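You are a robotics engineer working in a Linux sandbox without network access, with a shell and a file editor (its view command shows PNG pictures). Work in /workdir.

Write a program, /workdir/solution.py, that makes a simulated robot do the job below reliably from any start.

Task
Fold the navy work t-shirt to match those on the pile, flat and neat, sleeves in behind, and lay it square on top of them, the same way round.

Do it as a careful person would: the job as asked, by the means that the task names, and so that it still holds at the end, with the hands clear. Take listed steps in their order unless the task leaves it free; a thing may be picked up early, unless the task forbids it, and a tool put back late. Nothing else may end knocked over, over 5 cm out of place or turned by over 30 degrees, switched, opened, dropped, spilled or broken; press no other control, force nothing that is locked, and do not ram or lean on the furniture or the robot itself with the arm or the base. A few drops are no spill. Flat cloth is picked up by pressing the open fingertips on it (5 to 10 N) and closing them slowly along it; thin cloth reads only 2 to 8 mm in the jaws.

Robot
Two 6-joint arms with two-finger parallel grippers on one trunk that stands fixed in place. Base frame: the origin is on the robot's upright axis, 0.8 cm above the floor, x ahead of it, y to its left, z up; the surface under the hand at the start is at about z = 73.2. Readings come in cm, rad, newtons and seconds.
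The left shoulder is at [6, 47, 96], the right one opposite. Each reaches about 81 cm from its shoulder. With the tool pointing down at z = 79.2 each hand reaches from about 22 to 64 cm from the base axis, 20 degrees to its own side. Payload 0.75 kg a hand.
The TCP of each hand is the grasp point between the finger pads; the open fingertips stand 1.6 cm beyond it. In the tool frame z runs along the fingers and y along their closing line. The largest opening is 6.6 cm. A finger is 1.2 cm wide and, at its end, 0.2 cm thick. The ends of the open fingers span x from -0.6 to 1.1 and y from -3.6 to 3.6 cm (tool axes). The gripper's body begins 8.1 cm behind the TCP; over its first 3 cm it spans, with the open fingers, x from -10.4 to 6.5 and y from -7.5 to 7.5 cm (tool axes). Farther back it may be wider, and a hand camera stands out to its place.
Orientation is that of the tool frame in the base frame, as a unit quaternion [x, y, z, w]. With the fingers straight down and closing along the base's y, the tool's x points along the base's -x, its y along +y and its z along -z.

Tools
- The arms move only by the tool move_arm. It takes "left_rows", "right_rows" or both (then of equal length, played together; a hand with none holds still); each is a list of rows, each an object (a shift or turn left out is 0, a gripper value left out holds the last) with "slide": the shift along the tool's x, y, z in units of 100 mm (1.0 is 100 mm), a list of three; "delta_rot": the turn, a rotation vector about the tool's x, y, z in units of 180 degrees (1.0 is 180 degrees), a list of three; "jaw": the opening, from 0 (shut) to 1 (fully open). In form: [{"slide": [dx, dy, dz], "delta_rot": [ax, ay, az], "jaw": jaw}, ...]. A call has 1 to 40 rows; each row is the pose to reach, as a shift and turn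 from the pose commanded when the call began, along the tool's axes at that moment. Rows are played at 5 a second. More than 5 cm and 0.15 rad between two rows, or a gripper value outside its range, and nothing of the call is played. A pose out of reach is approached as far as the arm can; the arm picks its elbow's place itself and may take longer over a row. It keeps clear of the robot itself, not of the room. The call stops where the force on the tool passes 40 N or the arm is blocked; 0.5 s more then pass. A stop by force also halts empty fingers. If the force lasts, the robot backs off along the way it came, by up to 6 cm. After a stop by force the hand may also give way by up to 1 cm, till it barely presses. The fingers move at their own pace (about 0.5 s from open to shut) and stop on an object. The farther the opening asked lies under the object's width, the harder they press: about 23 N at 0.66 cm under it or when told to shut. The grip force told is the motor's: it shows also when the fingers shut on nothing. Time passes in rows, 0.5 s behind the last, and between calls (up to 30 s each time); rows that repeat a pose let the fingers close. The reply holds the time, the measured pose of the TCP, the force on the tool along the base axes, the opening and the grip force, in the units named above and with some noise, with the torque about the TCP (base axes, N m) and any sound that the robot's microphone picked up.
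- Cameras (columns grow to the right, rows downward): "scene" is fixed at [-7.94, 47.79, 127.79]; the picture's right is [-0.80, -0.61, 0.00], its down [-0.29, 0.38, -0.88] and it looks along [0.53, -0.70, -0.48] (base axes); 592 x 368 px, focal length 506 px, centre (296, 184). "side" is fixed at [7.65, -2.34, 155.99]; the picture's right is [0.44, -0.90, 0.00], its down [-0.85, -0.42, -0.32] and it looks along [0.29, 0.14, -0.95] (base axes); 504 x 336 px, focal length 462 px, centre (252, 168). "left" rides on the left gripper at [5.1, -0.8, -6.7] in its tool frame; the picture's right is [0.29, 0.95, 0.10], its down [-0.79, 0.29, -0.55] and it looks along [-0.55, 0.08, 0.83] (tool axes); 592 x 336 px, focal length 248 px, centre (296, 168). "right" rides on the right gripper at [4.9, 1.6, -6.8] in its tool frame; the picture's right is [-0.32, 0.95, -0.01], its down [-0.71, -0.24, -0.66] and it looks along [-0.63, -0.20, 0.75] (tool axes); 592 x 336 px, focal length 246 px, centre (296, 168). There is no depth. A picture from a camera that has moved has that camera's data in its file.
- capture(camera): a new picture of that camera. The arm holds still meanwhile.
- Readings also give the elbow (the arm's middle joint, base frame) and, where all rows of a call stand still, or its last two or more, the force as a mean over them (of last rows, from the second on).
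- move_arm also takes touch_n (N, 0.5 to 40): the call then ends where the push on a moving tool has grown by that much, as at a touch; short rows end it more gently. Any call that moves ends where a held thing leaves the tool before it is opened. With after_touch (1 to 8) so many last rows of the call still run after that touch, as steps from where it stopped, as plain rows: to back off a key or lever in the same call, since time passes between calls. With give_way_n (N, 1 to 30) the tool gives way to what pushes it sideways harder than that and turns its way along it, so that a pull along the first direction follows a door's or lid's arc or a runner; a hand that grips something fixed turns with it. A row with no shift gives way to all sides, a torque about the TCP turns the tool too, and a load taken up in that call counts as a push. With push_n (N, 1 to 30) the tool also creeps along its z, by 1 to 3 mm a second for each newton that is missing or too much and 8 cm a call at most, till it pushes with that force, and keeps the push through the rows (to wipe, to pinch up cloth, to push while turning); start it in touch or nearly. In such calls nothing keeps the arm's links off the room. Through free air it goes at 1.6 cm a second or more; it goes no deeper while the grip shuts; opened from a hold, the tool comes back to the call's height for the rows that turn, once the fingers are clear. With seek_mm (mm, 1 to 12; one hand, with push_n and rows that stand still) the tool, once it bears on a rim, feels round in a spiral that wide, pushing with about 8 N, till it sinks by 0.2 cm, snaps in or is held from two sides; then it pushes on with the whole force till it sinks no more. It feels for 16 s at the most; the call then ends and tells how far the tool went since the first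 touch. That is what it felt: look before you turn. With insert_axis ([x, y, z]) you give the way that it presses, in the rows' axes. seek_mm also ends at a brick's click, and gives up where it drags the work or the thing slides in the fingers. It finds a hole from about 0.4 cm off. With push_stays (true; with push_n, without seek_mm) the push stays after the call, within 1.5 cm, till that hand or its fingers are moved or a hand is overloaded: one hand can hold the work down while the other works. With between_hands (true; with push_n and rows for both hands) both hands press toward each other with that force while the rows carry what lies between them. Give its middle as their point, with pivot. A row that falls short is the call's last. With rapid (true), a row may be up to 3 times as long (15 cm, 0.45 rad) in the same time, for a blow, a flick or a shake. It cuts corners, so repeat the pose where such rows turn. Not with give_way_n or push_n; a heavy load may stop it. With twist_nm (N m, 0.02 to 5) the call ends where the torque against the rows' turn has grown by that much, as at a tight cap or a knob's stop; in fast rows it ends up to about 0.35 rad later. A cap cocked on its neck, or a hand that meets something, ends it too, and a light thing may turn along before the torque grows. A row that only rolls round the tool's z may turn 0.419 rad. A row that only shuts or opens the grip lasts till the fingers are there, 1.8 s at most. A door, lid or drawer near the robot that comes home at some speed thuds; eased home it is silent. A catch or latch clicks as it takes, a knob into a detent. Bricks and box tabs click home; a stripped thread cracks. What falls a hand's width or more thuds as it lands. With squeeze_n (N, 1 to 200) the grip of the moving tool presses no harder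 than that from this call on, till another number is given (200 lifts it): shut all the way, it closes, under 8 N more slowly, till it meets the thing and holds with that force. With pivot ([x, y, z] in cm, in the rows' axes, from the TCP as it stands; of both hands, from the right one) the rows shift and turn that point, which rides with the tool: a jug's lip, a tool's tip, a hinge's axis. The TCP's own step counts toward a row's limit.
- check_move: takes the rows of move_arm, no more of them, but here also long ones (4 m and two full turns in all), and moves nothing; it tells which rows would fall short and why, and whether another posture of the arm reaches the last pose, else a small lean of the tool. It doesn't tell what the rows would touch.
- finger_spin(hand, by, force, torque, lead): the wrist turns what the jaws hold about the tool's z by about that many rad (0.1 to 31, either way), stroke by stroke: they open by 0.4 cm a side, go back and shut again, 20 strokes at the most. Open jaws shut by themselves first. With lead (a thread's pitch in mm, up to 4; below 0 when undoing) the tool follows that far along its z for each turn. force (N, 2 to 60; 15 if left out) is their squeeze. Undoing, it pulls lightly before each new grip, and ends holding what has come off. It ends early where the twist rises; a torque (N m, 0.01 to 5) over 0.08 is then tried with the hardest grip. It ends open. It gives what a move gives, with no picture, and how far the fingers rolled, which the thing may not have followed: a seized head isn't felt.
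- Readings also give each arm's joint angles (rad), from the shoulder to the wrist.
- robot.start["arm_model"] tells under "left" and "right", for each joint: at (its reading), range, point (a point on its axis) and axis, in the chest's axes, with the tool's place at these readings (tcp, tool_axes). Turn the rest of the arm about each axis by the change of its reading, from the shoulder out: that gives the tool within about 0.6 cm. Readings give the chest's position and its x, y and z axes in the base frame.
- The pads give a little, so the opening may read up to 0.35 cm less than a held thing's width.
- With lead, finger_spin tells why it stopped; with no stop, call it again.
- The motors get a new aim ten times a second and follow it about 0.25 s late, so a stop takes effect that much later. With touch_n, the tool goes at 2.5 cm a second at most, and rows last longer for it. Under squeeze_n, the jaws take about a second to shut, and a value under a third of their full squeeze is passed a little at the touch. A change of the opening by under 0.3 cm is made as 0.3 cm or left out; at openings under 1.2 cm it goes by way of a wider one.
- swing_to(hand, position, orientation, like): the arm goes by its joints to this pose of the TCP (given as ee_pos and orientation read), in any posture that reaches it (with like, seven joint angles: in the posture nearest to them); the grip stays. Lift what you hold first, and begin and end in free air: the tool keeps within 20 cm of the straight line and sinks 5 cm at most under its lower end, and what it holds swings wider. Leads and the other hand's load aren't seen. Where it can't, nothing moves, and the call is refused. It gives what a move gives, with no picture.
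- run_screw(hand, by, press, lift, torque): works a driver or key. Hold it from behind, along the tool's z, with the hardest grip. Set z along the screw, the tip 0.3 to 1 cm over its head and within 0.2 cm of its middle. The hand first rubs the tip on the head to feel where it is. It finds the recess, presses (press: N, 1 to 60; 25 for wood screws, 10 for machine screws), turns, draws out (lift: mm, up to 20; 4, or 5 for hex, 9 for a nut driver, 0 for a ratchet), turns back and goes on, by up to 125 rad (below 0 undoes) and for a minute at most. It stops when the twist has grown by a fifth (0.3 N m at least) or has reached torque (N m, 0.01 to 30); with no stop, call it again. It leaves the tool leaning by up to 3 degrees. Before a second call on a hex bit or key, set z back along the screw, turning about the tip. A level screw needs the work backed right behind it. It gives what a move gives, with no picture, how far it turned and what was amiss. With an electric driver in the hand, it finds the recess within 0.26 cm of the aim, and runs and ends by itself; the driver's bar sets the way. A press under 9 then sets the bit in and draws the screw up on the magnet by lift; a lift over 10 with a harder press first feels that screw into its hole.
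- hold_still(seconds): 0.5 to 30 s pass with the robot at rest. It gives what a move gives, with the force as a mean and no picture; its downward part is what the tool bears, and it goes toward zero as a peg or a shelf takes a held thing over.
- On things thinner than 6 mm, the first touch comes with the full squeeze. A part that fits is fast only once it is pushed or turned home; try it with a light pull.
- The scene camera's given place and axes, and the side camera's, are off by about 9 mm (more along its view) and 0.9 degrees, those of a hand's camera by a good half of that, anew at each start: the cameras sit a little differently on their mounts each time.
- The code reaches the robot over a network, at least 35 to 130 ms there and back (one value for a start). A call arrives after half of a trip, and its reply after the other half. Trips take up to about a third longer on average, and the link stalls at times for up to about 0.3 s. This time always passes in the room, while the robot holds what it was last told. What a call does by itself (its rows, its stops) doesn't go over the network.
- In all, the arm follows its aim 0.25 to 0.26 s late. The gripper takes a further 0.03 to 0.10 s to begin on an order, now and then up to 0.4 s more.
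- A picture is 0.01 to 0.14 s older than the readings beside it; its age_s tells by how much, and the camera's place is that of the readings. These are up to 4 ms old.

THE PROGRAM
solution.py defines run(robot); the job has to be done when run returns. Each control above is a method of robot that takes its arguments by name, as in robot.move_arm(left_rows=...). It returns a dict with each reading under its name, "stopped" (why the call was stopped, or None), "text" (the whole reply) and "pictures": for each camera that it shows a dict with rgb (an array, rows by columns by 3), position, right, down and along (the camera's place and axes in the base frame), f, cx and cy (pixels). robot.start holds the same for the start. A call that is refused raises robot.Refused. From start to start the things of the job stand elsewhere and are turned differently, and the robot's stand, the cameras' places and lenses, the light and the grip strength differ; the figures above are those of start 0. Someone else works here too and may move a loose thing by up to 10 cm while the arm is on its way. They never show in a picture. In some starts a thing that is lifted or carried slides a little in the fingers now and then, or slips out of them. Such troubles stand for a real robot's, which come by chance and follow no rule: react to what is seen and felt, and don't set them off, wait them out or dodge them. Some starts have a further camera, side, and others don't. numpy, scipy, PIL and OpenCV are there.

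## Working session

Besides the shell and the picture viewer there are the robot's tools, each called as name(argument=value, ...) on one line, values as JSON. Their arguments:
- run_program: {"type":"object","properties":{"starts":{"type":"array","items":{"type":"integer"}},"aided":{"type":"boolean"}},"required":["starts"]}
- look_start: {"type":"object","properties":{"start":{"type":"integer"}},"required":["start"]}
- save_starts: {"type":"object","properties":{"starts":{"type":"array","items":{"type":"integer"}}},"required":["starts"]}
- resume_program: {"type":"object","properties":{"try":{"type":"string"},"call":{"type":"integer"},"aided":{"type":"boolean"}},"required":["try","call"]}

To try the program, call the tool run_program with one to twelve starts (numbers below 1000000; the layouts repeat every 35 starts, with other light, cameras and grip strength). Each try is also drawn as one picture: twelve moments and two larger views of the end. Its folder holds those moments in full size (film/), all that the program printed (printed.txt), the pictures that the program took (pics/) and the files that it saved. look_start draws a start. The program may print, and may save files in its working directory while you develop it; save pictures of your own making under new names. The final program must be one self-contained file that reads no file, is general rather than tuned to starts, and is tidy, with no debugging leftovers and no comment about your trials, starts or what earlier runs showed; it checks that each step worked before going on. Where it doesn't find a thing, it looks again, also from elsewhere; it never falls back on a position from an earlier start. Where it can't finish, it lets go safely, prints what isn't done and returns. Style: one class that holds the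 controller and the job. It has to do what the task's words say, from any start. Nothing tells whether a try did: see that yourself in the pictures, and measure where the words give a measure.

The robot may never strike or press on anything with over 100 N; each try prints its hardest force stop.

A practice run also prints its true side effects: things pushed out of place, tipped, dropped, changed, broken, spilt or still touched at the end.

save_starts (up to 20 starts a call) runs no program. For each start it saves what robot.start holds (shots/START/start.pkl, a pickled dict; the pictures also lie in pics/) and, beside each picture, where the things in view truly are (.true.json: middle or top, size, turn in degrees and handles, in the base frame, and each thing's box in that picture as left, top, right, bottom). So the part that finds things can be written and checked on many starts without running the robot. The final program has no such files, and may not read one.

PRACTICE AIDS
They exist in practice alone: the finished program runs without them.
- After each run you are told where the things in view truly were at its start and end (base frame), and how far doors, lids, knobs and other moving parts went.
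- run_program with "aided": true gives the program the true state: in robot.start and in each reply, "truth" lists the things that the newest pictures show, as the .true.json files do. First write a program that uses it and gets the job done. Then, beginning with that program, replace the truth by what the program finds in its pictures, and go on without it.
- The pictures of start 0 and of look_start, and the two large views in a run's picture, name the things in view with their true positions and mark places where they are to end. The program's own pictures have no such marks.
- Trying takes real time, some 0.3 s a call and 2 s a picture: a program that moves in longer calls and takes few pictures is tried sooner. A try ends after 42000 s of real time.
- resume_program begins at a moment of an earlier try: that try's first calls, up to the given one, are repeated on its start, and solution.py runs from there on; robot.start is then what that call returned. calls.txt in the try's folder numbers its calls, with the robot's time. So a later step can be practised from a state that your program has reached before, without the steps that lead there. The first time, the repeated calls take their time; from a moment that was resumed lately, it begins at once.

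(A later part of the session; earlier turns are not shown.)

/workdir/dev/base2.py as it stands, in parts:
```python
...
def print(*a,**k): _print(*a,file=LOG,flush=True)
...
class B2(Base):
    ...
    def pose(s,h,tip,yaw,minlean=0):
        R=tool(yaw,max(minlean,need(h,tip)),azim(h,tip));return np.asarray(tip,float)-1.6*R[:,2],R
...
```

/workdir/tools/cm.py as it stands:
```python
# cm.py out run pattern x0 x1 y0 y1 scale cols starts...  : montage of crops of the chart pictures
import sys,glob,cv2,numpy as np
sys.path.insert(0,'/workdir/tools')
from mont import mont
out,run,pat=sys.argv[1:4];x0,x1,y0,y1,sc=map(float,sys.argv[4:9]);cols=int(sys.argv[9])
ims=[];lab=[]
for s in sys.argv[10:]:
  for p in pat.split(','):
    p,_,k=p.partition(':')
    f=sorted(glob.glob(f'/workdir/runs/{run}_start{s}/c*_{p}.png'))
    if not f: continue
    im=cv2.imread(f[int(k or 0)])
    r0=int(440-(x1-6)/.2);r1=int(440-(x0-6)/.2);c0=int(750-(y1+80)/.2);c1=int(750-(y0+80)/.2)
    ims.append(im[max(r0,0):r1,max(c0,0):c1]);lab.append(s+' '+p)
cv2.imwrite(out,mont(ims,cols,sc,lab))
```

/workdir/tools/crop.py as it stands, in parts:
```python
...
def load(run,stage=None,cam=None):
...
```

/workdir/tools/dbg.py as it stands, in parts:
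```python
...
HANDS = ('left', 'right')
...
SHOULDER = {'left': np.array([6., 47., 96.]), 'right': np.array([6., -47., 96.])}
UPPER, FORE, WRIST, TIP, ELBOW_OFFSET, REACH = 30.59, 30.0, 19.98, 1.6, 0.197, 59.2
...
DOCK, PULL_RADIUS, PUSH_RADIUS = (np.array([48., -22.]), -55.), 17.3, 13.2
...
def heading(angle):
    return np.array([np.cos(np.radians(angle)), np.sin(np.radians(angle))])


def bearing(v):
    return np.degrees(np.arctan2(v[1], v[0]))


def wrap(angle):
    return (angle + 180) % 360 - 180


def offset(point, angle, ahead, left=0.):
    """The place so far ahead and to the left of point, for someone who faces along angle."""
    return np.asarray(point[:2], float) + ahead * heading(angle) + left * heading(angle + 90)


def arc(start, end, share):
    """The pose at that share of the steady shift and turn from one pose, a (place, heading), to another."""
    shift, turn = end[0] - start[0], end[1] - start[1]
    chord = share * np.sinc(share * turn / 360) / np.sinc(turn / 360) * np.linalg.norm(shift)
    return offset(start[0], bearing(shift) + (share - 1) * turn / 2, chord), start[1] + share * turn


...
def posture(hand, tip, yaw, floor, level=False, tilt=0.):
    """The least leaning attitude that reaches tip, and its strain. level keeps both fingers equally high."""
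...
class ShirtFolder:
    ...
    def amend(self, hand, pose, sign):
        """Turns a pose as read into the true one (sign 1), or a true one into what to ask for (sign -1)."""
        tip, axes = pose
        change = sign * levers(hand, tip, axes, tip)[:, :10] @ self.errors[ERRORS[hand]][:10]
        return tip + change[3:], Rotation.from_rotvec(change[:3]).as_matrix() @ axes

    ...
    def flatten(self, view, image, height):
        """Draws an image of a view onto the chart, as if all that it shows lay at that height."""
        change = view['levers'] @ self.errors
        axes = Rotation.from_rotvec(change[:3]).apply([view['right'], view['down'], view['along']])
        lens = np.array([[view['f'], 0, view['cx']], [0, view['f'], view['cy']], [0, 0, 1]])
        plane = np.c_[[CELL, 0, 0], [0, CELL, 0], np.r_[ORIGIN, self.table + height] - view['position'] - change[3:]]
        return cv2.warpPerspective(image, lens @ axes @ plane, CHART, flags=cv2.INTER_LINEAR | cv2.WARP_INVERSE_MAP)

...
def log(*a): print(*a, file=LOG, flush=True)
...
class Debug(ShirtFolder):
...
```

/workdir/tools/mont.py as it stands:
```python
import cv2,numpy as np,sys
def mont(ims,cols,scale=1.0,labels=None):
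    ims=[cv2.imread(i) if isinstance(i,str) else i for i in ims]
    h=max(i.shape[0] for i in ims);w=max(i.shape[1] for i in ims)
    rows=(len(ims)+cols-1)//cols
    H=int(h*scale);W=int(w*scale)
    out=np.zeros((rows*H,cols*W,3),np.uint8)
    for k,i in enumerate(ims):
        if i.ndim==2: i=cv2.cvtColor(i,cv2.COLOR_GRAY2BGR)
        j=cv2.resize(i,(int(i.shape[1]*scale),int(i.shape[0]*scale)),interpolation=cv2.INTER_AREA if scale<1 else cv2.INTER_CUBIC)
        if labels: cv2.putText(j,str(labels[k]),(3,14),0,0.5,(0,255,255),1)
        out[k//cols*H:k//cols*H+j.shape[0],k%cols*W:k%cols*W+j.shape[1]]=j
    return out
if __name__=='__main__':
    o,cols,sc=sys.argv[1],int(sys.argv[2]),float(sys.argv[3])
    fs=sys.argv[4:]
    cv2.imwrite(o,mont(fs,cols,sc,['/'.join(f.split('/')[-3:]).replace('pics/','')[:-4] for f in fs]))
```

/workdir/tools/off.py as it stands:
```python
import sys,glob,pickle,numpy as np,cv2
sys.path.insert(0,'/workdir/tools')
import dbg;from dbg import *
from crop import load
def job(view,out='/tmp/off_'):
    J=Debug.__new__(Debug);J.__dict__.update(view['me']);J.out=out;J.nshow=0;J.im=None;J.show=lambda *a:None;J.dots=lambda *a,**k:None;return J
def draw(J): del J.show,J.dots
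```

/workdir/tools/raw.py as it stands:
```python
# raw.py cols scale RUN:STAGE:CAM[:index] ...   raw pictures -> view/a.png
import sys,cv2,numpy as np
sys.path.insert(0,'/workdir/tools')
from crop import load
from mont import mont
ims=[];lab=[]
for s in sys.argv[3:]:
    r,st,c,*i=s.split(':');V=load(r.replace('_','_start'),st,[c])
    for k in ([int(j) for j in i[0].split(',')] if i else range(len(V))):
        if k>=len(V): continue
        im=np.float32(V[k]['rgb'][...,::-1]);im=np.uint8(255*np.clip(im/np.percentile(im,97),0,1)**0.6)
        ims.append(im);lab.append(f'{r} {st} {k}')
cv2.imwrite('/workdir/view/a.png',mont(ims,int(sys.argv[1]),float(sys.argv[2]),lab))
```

```bash
cd /workdir && ls runs/027_start6 runs/027_start6/film | head -60; python3 tools/cm.py view/a.png 027 fetch:-1 15 85 -60 40 0.62 4 21 2 7 23 0 4 6 8 11 12 13
```

```text
runs/027_start6:
c01_survey.png
c02_survey.png
c03_survey.png
c04_spread.png
c05_half.png
c06_sides.png
c07_sides.png
c08_fetch.png
c09_sides.png
c10_check.png
c11_return.png
c12_return.png
calls.txt
film
film.png
log.txt
pics
printed.txt
solution.py
v

runs/027_start6/film:
00_0s.png
01_15s.png
02_27s.png
03_45s.png
04_59s.png
05_79s.png
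06_92s.png
07_115s.png
08_126s.png
09_143s.png
10_153s.png
11_171s.png
```

View /workdir/view/a.png

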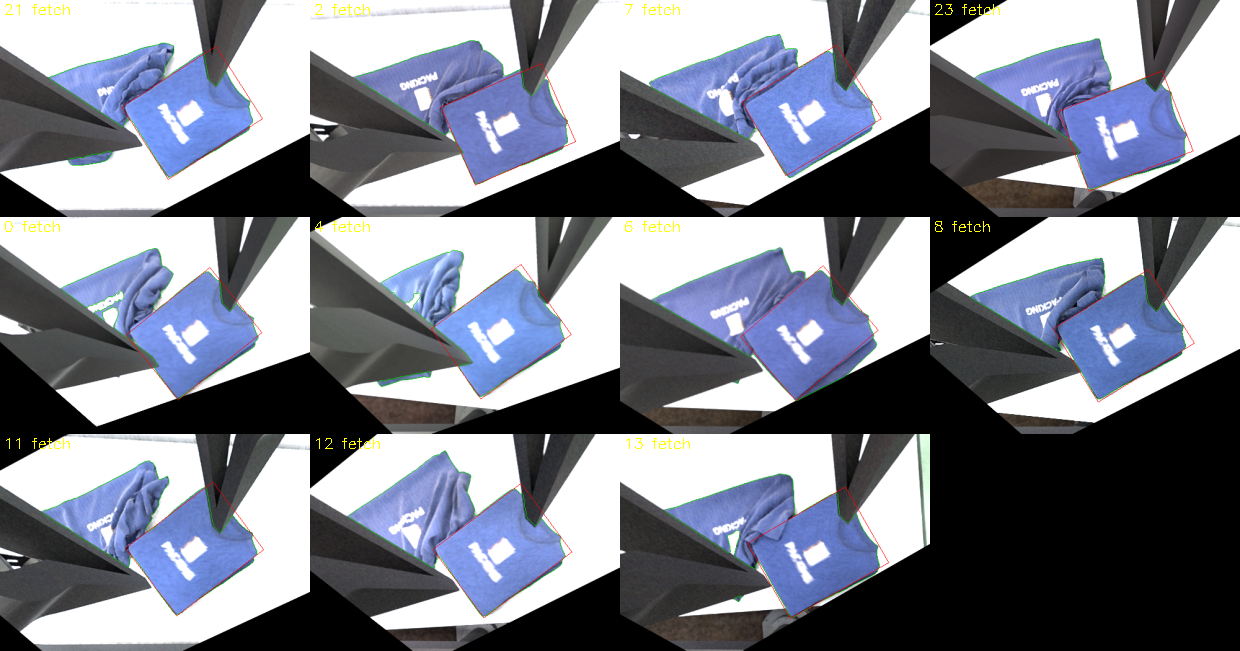

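```bash
cd /workdir && python3 - <<'E'
import sys,glob,cv2,numpy as np,pickle,json
sys.path.insert(0,'tools')
from mont import mont
print(glob.glob('shots/*')[:50])
f=glob.glob('shots/0/pics/*.true.json');print(f)
for g in f[:4]: print(open(g).read()[:1200])
E
ls /tmp/new*.pkl | wc -l
```

```text
['shots/3', 'shots/23', 'shots/33', 'shots/8', 'shots/5', 'shots/17', 'shots/35', 'shots/26', 'shots/27', 'shots/21', 'shots/9', 'shots/2', 'shots/70', 'shots/11', 'shots/25', 'shots/13', 'shots/6', 'shots/14', 'shots/19', 'shots/29', 'shots/30', 'shots/24', 'shots/36', 'shots/7', 'shots/0', 'shots/31', 'shots/22', 'shots/20', 'shots/10', 'shots/18', 'shots/15', 'shots/32', 'shots/12', 'shots/16', 'shots/4', 'shots/1', 'shots/28', 'shots/34']
['shots/0/pics/000_side.true.json', 'shots/0/pics/000_scene.true.json', 'shots/0/pics/000_right.true.json', 'shots/0/pics/000_left.true.json']
{"time_s": 0.0, "things": [{"name": "navy work t-shirt", "centre": [36.8, 7.3, 74.9], "corners": [[48.5, -5.1, 74.4], [42.6, 32.6, 73.3], [22.0, 22.5, 73.6], [32.1, -13.6, 74.0]], "top_z": 79.9, "own_corners": [[23.5, -7.2, 73.3], [22.0, 22.5, 73.6], [44.1, 30.5, 73.6], [38.9, -11.6, 75.6]], "lies_open": 0.32, "neck": [50.0, 10.8, 74.0], "box": [159, 69, 380, 255]}]}
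{"time_s": 0.0, "things": [{"name": "navy work t-shirt", "centre": [36.8, 7.3, 74.9], "corners": [[48.5, -5.1, 74.4], [42.6, 32.6, 73.3], [22.0, 22.5, 73.6], [32.1, -13.6, 74.0]], "top_z": 79.9, "own_corners": [[23.5, -7.2, 73.3], [22.0, 22.5, 73.6], [44.1, 30.5, 73.6], [38.9, -11.6, 75.6]], "lies_open": 0.32, "neck": [50.0, 10.8, 74.0], "box": [74, 230, 346, 368]}]}
{"time_s": 0.0, "things": [{"name": "navy work t-shirt", "centre": [36.8, 7.3, 74.9], "corners": [[48.5, -5.1, 74.4], [42.6, 32.6, 73.3], [22.0, 22.5, 73.6], [32.1, -13.6, 74.0]], "top_z": 79.9, "own_corners": [[23.5, -7.2, 73.3], [22.0, 22.5, 73.6], [44.1, 30.5, 73.6], [38.9, -11.6, 75.6]], "lies_open": 0.32, "neck": [50.0, 10.8, 74.0], "box": [284, 0, 592, 115]}]}
{"time_s": 0.0, "things": [{"name": "navy work t-shirt", "centre": [36.8, 7.3, 74.9], "corners": [[48.5, -5.1, 74.4], [42.6, 32.6, 73.3], [22.0, 22.5, 73.6], [32.1, -13.6, 74.0]], "top_z": 79.9, "own_corners": [[23.5, -7.2, 73.3], [22.0, 22.5, 73.6], [44.1, 30.5, 73.6], [38.9, -11.6, 75.6]], "lies_open": 0.32, "neck": [50.0, 10.8, 74.0], "box": [92, 0, 387, 174]}]}
35
```

```bash
cd /workdir && cat > /tmp/ov.py <<'E'
import sys,glob,cv2,numpy as np,pickle
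sys.path.insert(0,'/workdir/tools')
from mont import mont
import dbg;from dbg import *
ims=[];lab=[]
for S in map(int,sys.argv[3:]):
    D=pickle.load(open(f'/tmp/new{S}.pkl','rb'))
    J=Debug.__new__(Debug);J.errors=D['errors'];J.table=D['zt']
    V=[p for p in D['V'] if p['cam'] in HANDS]
    A=np.array([J.flatten(v,np.float32(v['rgb']),0.5) for v in V])
    g=A.sum(3);sat=A.max(3)-A.min(3)
    k=(g+3*sat).argmax(0);im=np.take_along_axis(A,k[None,...,None],0)[0]
    im=np.uint8(255*np.clip(im/np.percentile(im,97),0,1)**0.7)[...,::-1].transpose(1,0,2)[::-1,::-1].copy()
    for y in range(-80,71,20): cv2.line(im,(int((70-y)*5),0),(int((70-y)*5),12),(0,0,255),2)
    for x in range(20,91,20): cv2.line(im,(0,int((94-x)*5)),(12,int((94-x)*5)),(0,0,255),2)
    ims.append(im);lab.append(str(S))
cv2.imwrite('/workdir/view/a.png',mont(ims,int(sys.argv[1]),float(sys.argv[2]),lab))
E
python3 /tmp/ov.py 7 0.27 $(seq 0 34)
```

```text
(no output)
```

View /workdir/view/a.png

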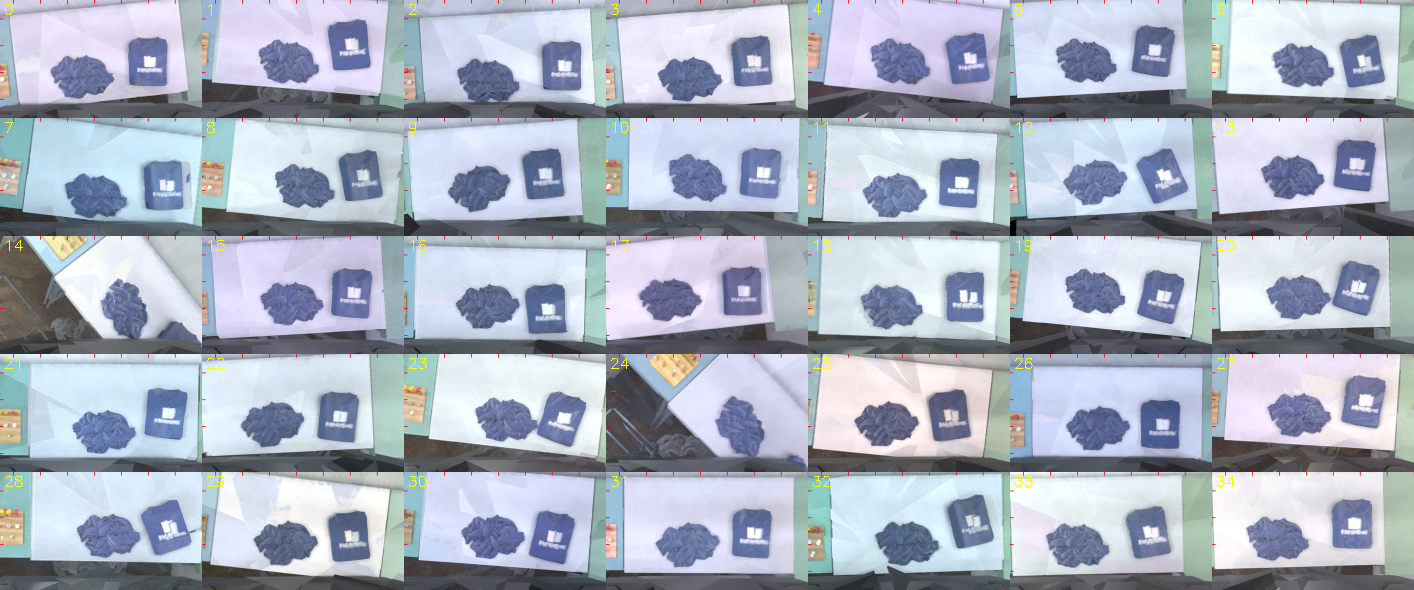

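```bash
cd /workdir && python3 tools/raw.py 3 0.72 027_7:survey:right:0 027_26:survey:right:0 027_11:survey:right:0 027_7:survey:scene:0 027_26:survey:side:0 027_0:survey:scene:0
```

```text
(no output)
```

View /workdir/view/a.png

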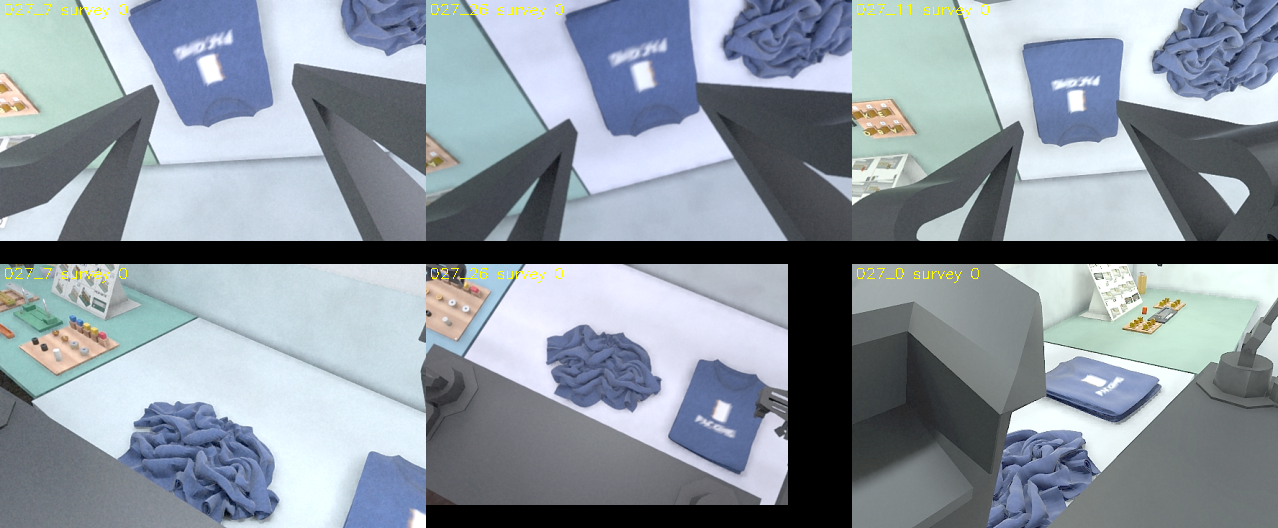

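```bash
cd /workdir && cat > /tmp/pp.py <<'E'
import glob,re,numpy as np,ast,sys
np.set_printoptions(precision=1,suppress=True,linewidth=200)
for f in sorted(glob.glob(f'/workdir/runs/{sys.argv[1]}_start*/log.txt')):
    L=open(f).read().split('\n');st='';o=[]
    for i,l in enumerate(L):
        if l.startswith('==='): st=l.split()[1]
        if l.startswith('stroke') and st==sys.argv[2]:
            n=[float(x) for x in re.findall(r'-?\d+\.\d*',l.replace('float64',''))]
            def tr(it):
                t=next((x for x in it if x.startswith('truth')),None)
                if not t: return np.zeros(3)
                m=re.search(r'pile (\[.*\]) (\S+)',t);return np.r_[ast.literal_eval(m[1])[:2],float(m[2])]
            a,b=tr(L[i::-1]),tr(L[i:]);plan=np.array(n[3:6])-n[:3]
            o.append('(%.0f %.0f %.0f)>(%.0f %.0f %.0f)'%(*plan,*(b-a)))
    print(f.split('start')[1][:-8],' '.join(o))
E
python3 /tmp/pp.py 027 return; python3 - <<'E'
import pickle,numpy as np,glob,json
o=[]
for S in range(35):
    D=pickle.load(open(f'/tmp/new{S}.pkl','rb'))
    if S==0: print(D.keys(), D['V'][1].keys())
E
```

```text
0 (4 -6 18)>(5 -4 19) (-5 -13 30)>(-4 -13 33)
11 
12 (6 -8 39)>(7 -4 38) (-3 -17 39)>(-2 -15 39)
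13 (12 -12 54)>(12 -9 54) (1 -5 -2)>(1 -5 2) (0 3 0)>(0 2 1)
2 (4 -11 33)>(6 -8 30) (-7 -15 40)>(-7 -15 36)
21 (4 -9 25)>(6 -7 22) (-3 -6 18)>(-3 -7 19) (-3 -16 9)>(-3 -17 7)
23 (6 -15 32)>(8 -11 34) (-5 -12 13)>(-4 -11 15)
26 
4 (5 -9 22)>(7 -6 22) (-1 -7 14)>(-1 -6 13) (-4 -14 29)>(-3 -14 28)
6 (4 -6 21)>(5 -8 16) (-5 -13 47)>(-3 -12 47)
7 (5 -14 21)>(7 -13 17) (-13 -20 36)>(-12 -19 28) (-1 6 12)>(-1 6 14) (-1 -3 6)>(-1 -3 3)
8 (6 -11 34)>(8 -5 34) (-3 -19 34)>(-4 -20 32)
dict_keys(['V', 'x', 'zt', 'sh', 'pile', 'errors', 'table', 'start']) dict_keys(['position', 'right', 'down', 'along', 'f', 'cx', 'cy', 'age_s', 'rgb', 'cam', 'truth', 'file', 'R', 'tip', 'B', 'levers'])
```

```bash
cd /workdir && cat > /tmp/pl.py <<'E'
import sys,pickle,numpy as np,itertools
sys.path.insert(0,'/workdir/tools')
from dbg import *
np.set_printoptions(precision=0,suppress=True,linewidth=200)
size=np.array([35.9,27.8]);CONE=float(sys.argv[1])
def push(start,end):
    shift, turn = end[0] - start[0], end[1] - start[1]
    way = wrap(bearing(shift) - start[1] - turn / 2)
    lever = PUSH_RADIUS ** 2 * np.radians(turn) * np.sinc(turn / 360) / (np.linalg.norm(shift) + 0.01)
    face = 90 * round(way / 90)
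    back, half = size[::-1 if face%180 else 1] / 2
    ahead, left = heading(way - face)
    aside = -(lever + back * left) / max(ahead, 0.1)
    grip = offset((0, 0), face, -back, np.clip(aside, 4.5 - half, half - 4.5))
    poses = [arc(start, end, t) for t in np.linspace(0, 1, 3)]
    path = np.array([(*offset(*pose, *grip), pose[1] + face) for pose in poses])
    out = path[:, :2] - SHOULDER['right'][:2]
    faults = [abs(aside) - half + 3.5, (abs(way - face) - CONE) / 3, np.linalg.norm(out, axis=1).max() - 60, 27 - path[:, 0].min()]
    return (face,round(way-face),round(aside),path[[0,-1],:2].ravel(),np.maximum(faults,0).round(1).tolist()), 20 + np.linalg.norm(np.diff(path[:, :2], axis=0), axis=1).sum() + 30 * np.maximum(faults, 0).sum()
for S in range(35):
    D=pickle.load(open(f'/tmp/new{S}.pkl','rb'));p=D['pile']
    if S in(14,24): print(S,p);continue
    home=np.array(p['centre'][:2]),p['yaw']+90
    shift,turn=DOCK[0]-home[0],DOCK[1]-home[1];P=[]
    for *aside, share in itertools.product(range(-12, 13, 2), range(-12, 13, 2), (-.6,-.4,-.2,0,0.2, 0.4, 0.6, 0.8,1)):
        via = DOCK[0] - shift / 2 + aside, home[1] + share * turn
        a,b=push(home,via),push(via,DOCK);P.append((a[1]+b[1],via,a[0],b[0]))
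    c,via,a,b=min(P,key=lambda p:p[0])
    print(S,np.r_[home],'%.0f'%c,np.r_[via],*a[:3],'f%.1f'%sum(a[4]),'|',*b[:4],'f%.1f'%sum(b[4]))
E
python3 /tmp/pl.py 28
```

```text
0 [ 48. -40.   0.] 69 [ 46. -33. -22.] 90 26 3 f0.0 | 90 28 3 [ 38. -45.  35. -28.] f0.0
1 [ 61. -38.   8.] 190 [ 54. -26. -30.] 90 38 0 f3.4 | -180 9 7 [ 66. -42.  52. -41.] f0.4
2 [ 45. -46.   1.] 74 [ 44. -36. -21.] 90 12 4 f0.0 | 90 24 1 [ 38. -49.  36. -29.] f0.0
3 [ 49. -37.   6.] 71 [ 47. -30. -18.] 90 25 4 f0.0 | 90 26 9 [ 34. -40.  32. -23.] f0.0
4 [ 50. -48.   8.] 77 [ 47. -41.  -5.] 90 22 0 f0.0 | 90 27 2 [ 44. -55.  36. -29.] f0.0
5 [ 57. -36.  -7.] 112 [ 54. -27. -26.] 90 31 -1 f1.1 | -180 3 10 [ 66. -43.  51. -42.] f0.4
6 [ 49. -41.  13.] 74 [ 47. -33. -14.] 90 20 6 f0.0 | 90 28 5 [ 39. -46.  34. -26.] f0.0
7 [ 44. -50.   4.] 78 [ 44. -38. -20.] 90 8 4 f0.0 | 90 23 1 [ 38. -51.  36. -29.] f0.0
8 [ 51. -47.   9.] 78 [ 46. -35. -17.] 90 28 -1 f0.0 | 90 26 3 [ 39. -47.  35. -27.] f0.0
9 [ 52. -33.   8.] 94 [ 52. -37.  33.] -90 -21 -12 f0.0 | 90 26 10 [ 51. -55.  31. -22.] f0.0
10 [ 53. -44.  -4.] 72 [ 53. -27. -45.] 90 26 1 f0.0 | -180 1 4 [ 63. -43.  55. -39.] f0.0
11 [ 46. -42.  -2.] 70 [ 45. -34. -23.] 90 21 3 f0.0 | 90 26 2 [ 38. -46.  36. -29.] f0.0
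12 [ 51. -41.  25.] 80 [ 48. -22. -55.] 90 26 6 f0.0 | 0 6 -2 [36. -8. 36. -8.] f0.0
13 [ 59. -35.  -5.] 224 [ 57. -28. -25.] 90 27 3 f0.0 | -180 5 6 [ 71. -42.  53. -40.] f5.2
14 {'name': 'folded work t-shirt', 'centre': [11.1, -58.8, 77.4], 'size': [28.6, 37.2, 2.0], 'yaw': -131.0, 'tilt': 0, 'foot_top_z': [76.3, 78.4]}
15 [ 52. -41.  -3.] 70 [ 52. -28. -45.] 90 24 4 f0.0 | 180 -4 6 [ 61. -44.  54. -40.] f0.0
16 [ 41. -35.   5.] 72 [ 44. -20. -43.] 90 5 8 f0.0 | 0 25 2 [32. -7. 39. -6.] f0.0
17 [ 54. -31.   3.] 69 [ 53. -24. -32.] 90 22 12 f0.0 | -180 17 8 [ 64. -41.  52. -41.] f0.0
18 [ 48. -46.   1.] 73 [ 46. -40. -10.] 90 23 0 f0.0 | 90 26 1 [ 42. -53.  36. -29.] f0.0
19 [ 49. -42. -14.] 67 [ 51. -26. -47.] 90 25 0 f0.0 | 180 -6 7 [ 58. -44.  52. -41.] f0.0
20 [ 55. -37. -15.] 77 [ 56. -33. -31.] 90 18 10 f0.0 | 180 -13 10 [ 66. -51.  51. -42.] f0.4
21 [ 50. -53.  -6.] 78 [ 51. -29. -45.] 90 23 0 f0.0 | 180 -18 10 [ 57. -49.  51. -42.] f0.0
22 [ 47. -31.  -4.] 66 [ 48. -22. -55.] 90 27 13 f0.0 | 90 10 -2 [ 38. -32.  38. -32.] f0.0
23 [ 47. -46. -18.] 70 [ 45. -34. -25.] 90 28 -5 f0.0 | 90 28 1 [ 39. -47.  36. -29.] f0.0
24 {'name': 'folded work t-shirt', 'centre': [1.0, -66.7, 77.6], 'size': [28.6, 37.2, 2.0], 'yaw': -143.0, 'tilt': 0, 'foot_top_z': [76.5, 78.6]}
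25 [ 48. -34.   9.] 71 [ 46. -24. -42.] 90 28 9 f0.0 | 90 7 12 [ 28. -27.  30. -21.] f0.0
26 [ 42. -41.   1.] 71 [ 45. -30. -33.] 90 1 8 f0.0 | 90 22 3 [ 35. -40.  35. -27.] f0.0
27 [ 58. -42.  -9.] 140 [ 53. -24. -27.] 90 35 -6 f2.2 | -180 21 9 [ 65. -40.  51. -42.] f0.0
28 [ 53. -52.  20.] 84 [ 46. -39. -10.] 90 21 1 f0.0 | 90 27 2 [ 42. -52.  36. -29.] f0.0
29 [ 47. -39.   7.] 71 [ 45. -33. -18.] 90 18 7 f0.0 | 90 23 5 [ 36. -44.  34. -26.] f0.0
30 [ 47. -40. -12.] 66 [ 45. -33. -21.] 90 28 -3 f0.0 | 90 24 4 [ 37. -44.  34. -27.] f0.0
31 [ 49. -38.  -2.] 69 [ 50. -26. -44.] 90 15 7 f0.0 | 180 -10 10 [ 57. -45.  51. -42.] f0.0
32 [ 56. -49.  15.] 82 [ 52. -28. -41.] 90 24 2 f0.0 | 180 -5 8 [ 61. -45.  52. -41.] f0.0
33 [ 49. -33.  11.] 74 [ 48. -35.  11.] -90 -18 5 f0.0 | 90 24 9 [ 42. -51.  31. -22.] f0.0
34 [ 55. -34.   1.] 69 [ 53. -26. -33.] 90 26 7 f0.0 | -180 8 8 [ 64. -42.  52. -41.] f0.0
```

```bash
cd /workdir && python3 tools/cm.py view/a.png 027 half:0 18 80 -28 40 0.66 6 21 2 7 23 26 0 4 6 8 11 12 13; grep -h '^waist' runs/027_start{21,2,7,23,26,0}/log.txt
```

```text
waist left hem 0.2 +-0.1 side -1.6 +-0.8 [41.89 26.06]
waist right hem 0.7 +-0.1 side 2.3 +-0.1 [ 38.59 -16.61]
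waist left hem 0.0 +-0.1 side -1.2 +-0.5 [41.2  26.52]
waist right hem -0.9 +-0.2 side 1.4 +-0.1 [ 36.59 -15.53]
waist left hem 1.5 +-0.0 side -1.8 +-0.2 [43.09 25.79]
waist right hem 0.2 +-0.1 side 1.7 +-0.1 [ 38.17 -15.96]
waist left hem -0.1 +-0.1 side -1.1 +-0.1 [42.59 26.72]
waist right hem -0.8 +-0.1 side 1.5 +-0.1 [ 38.2  -15.59]
waist left hem 1.2 +-0.1 side -0.7 +-0.2 [42.45 26.87]
waist right hem 1.0 +-0.1 side 0.8 +-0.1 [ 38.53 -15.14]
waist left hem 0.9 +-0.2 side -0.2 +-0.1 [42.63 27.4 ]
waist right hem 0.4 +-0.1 side 1.0 +-0.1 [ 38.44 -15.27]
```

View /workdir/view/a.png

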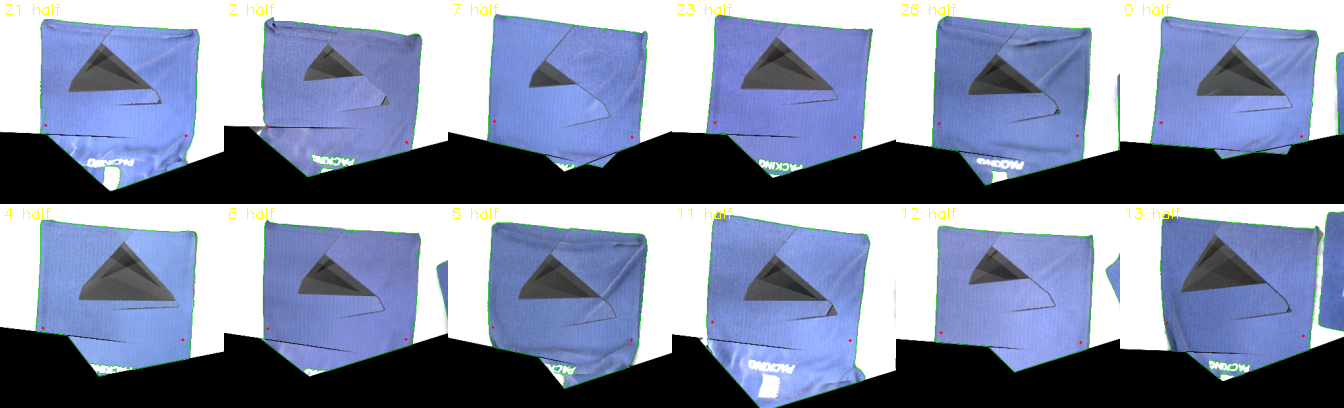

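```bash
cd /workdir && tail -8 runs/027_start11/log.txt | cut -c1-260; tail -7 runs/027_start11/calls.txt | cut -c1-330; cat > /tmp/r.py <<'E'
import sys;sys.path.insert(0,'/workdir/tools')
from off import *
V=load('027_start11','sides',['left']);J=job(V[-1])
for h in HANDS:
    t,a=J.sent[h];print(h,t,np.linalg.norm(t-(WRIST+TIP)*a[:,2]-SHOULDER[h]));t,a=J.aim[h];print(' true',np.linalg.norm(t-(WRIST+TIP)*a[:,2]-SHOULDER[h]))
for d in sorted(glob.glob('/workdir/runs/027_start*')):
    J=job(load(d.split('/')[-1],'half',['left'])[-1]);o=[]
    for h,p,y in (('left',(61,22),-160),('right',(37,13),40),('left',(73,27),80),('right',(71,-18),-80)):
        tip=np.r_[p,J.table];ax,b=posture(h,tip,y,J.table,abs(y)!=80);t,a=J.amend(h,(tip,ax),-1);o.append(np.linalg.norm(t-(WRIST+TIP)*a[:,2]-SHOULDER[h]))
    print(d[-2:],np.round(o,1),end=' | ')
E
python3 /tmp/r.py; grep -n "def ik" -A16 dev/base.py | cut -c1-200 | head -30
```

```text
span 26.753484113465287 26.304443970360687 axis 21.728725577447598
[ 1295 t=133.6 #89] | l [56.1 22.3 14.9] e=[-0.8 -0. -1.1] ln=0 F=[-7 3 -1] w=6.6
[ 1302 t=136.3 #90] | l [60.1 22.8 0.8] e=[-0.8 0.5 -1.2] ln=4 F=[-9 4 2] w=6.6 | r [36.4 12. 1.5] e=[-0. -0.6 -1.1] ln=37 F=[2 1 2] w=6.6
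[ 1322 t=137.6 #91] | l [61.4 22.2 0.5] e=[-0. 0.1 0.3] ln=4 F=[-8 3 4] w=6.6 | r [36.8 12.8 1.1] e=[ 0.3 -0.2 0.3] ln=37 F=[-2 -6 10] w=6.6
[ 1336 t=138.4 #92] | l [61.6 22.1 0.4] e=[0.1 0.1 0.6] ln=4 F=[-6 2 4] w=6.6
[ 1350 t=139.2 #93] | l [61.6 22.1 0.2] e=[0.2 0.1 1. ] ln=4 F=[-10 4 6] w=6.6
[ 1367 t=140.1 #94] | l [61.6 22.1 0.2] e=[0.2 0.1 1.3] ln=4 F=[-9 4 6] w=6.6
TROUBLE a move ended early (left hand out of reach, approached as far as the arm can)
91 137.6 s move_arm
92 138.4 s move_arm
93 139.2 s move_arm
94 140.1 s move_arm
95 140.2 s capture
96 140.3 s capture
97 140.5 s capture
left [62.23 21.5  74.33] 59.65649070249757
 true 59.641463307359146
right [36.6  13.01 74.72] 58.31809916676526
 true 58.333588715253626
t0 [58.8 58.1 58.  57.7] | 11 [59.1 58.4 58.  57.7] | 12 [59.  58.6 58.5 57.5] | 13 [59.1 58.3 58.1 57.6] | t2 [59.  58.6 58.5 58. ] | 21 [58.8 58.3 58.1 57.6] | 23 [59.1 58.6 58.  57.6] | 26 [58.8 58.2 57.4 57.8] | t4 [59.1 58.4 58.  57.6] | t6 [59.  58.7 57.9 57.6] | t7 [59.1 58.4 58.  57.7] | t8 [59.2 58.4 58.1 57.7] | 16:def ik(h,p,R,flip=False):
17-    W=np.asarray(p,float)-L3*R[:,2]-SH[h]
18-    phi=np.arctan2(W[1],W[0]);r=np.hypot(*W[:2]);d=np.linalg.norm(W)
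19-    if d>L1+L2-0.05: return None,d
20-    bend=np.arccos((d*d-L1*L1-L2*L2)/(2*L1*L2))
21-    t1=np.arctan2(r,W[2])-np.arctan2(L2*np.sin(bend),L1+L2*np.cos(bend));t2=t1+bend
22-    M=Rot.from_euler('ZY',[phi,t2]).as_matrix().T@R
23-    q5=np.arccos(np.clip(M[2,2],-1,1));q4=np.arctan2(M[1,2],M[0,2]);q6=np.arctan2(M[2,1],-M[2,0])
24-    if flip: q5=-q5;q4=(q4+2*np.pi)%(2*np.pi)-np.pi;q6=(q6+2*np.pi)%(2*np.pi)-np.pi
25-    m=-1 if h=='left' else 1
26-    return np.array([m*phi,t1-OFF,0,bend+OFF,m*q4,q5,m*q6]),d
27-def ok(h,p,R,flip=False):
28-    q,d=ik(h,p,R,flip)
29-    return q is not None and d<59.8 and abs(q[0])<3 and -1.8<q[1]<1.2 and q[3]<3.05 and abs(q[4])<3 and -1.8<q[5]<2.17 and abs(q[6])<3
30-class Base:
31-    def __init__(s,robot):
32-        s.r=robot;s.last=robot.start;s.t0=time.time();s.log=[];s.n=0
```

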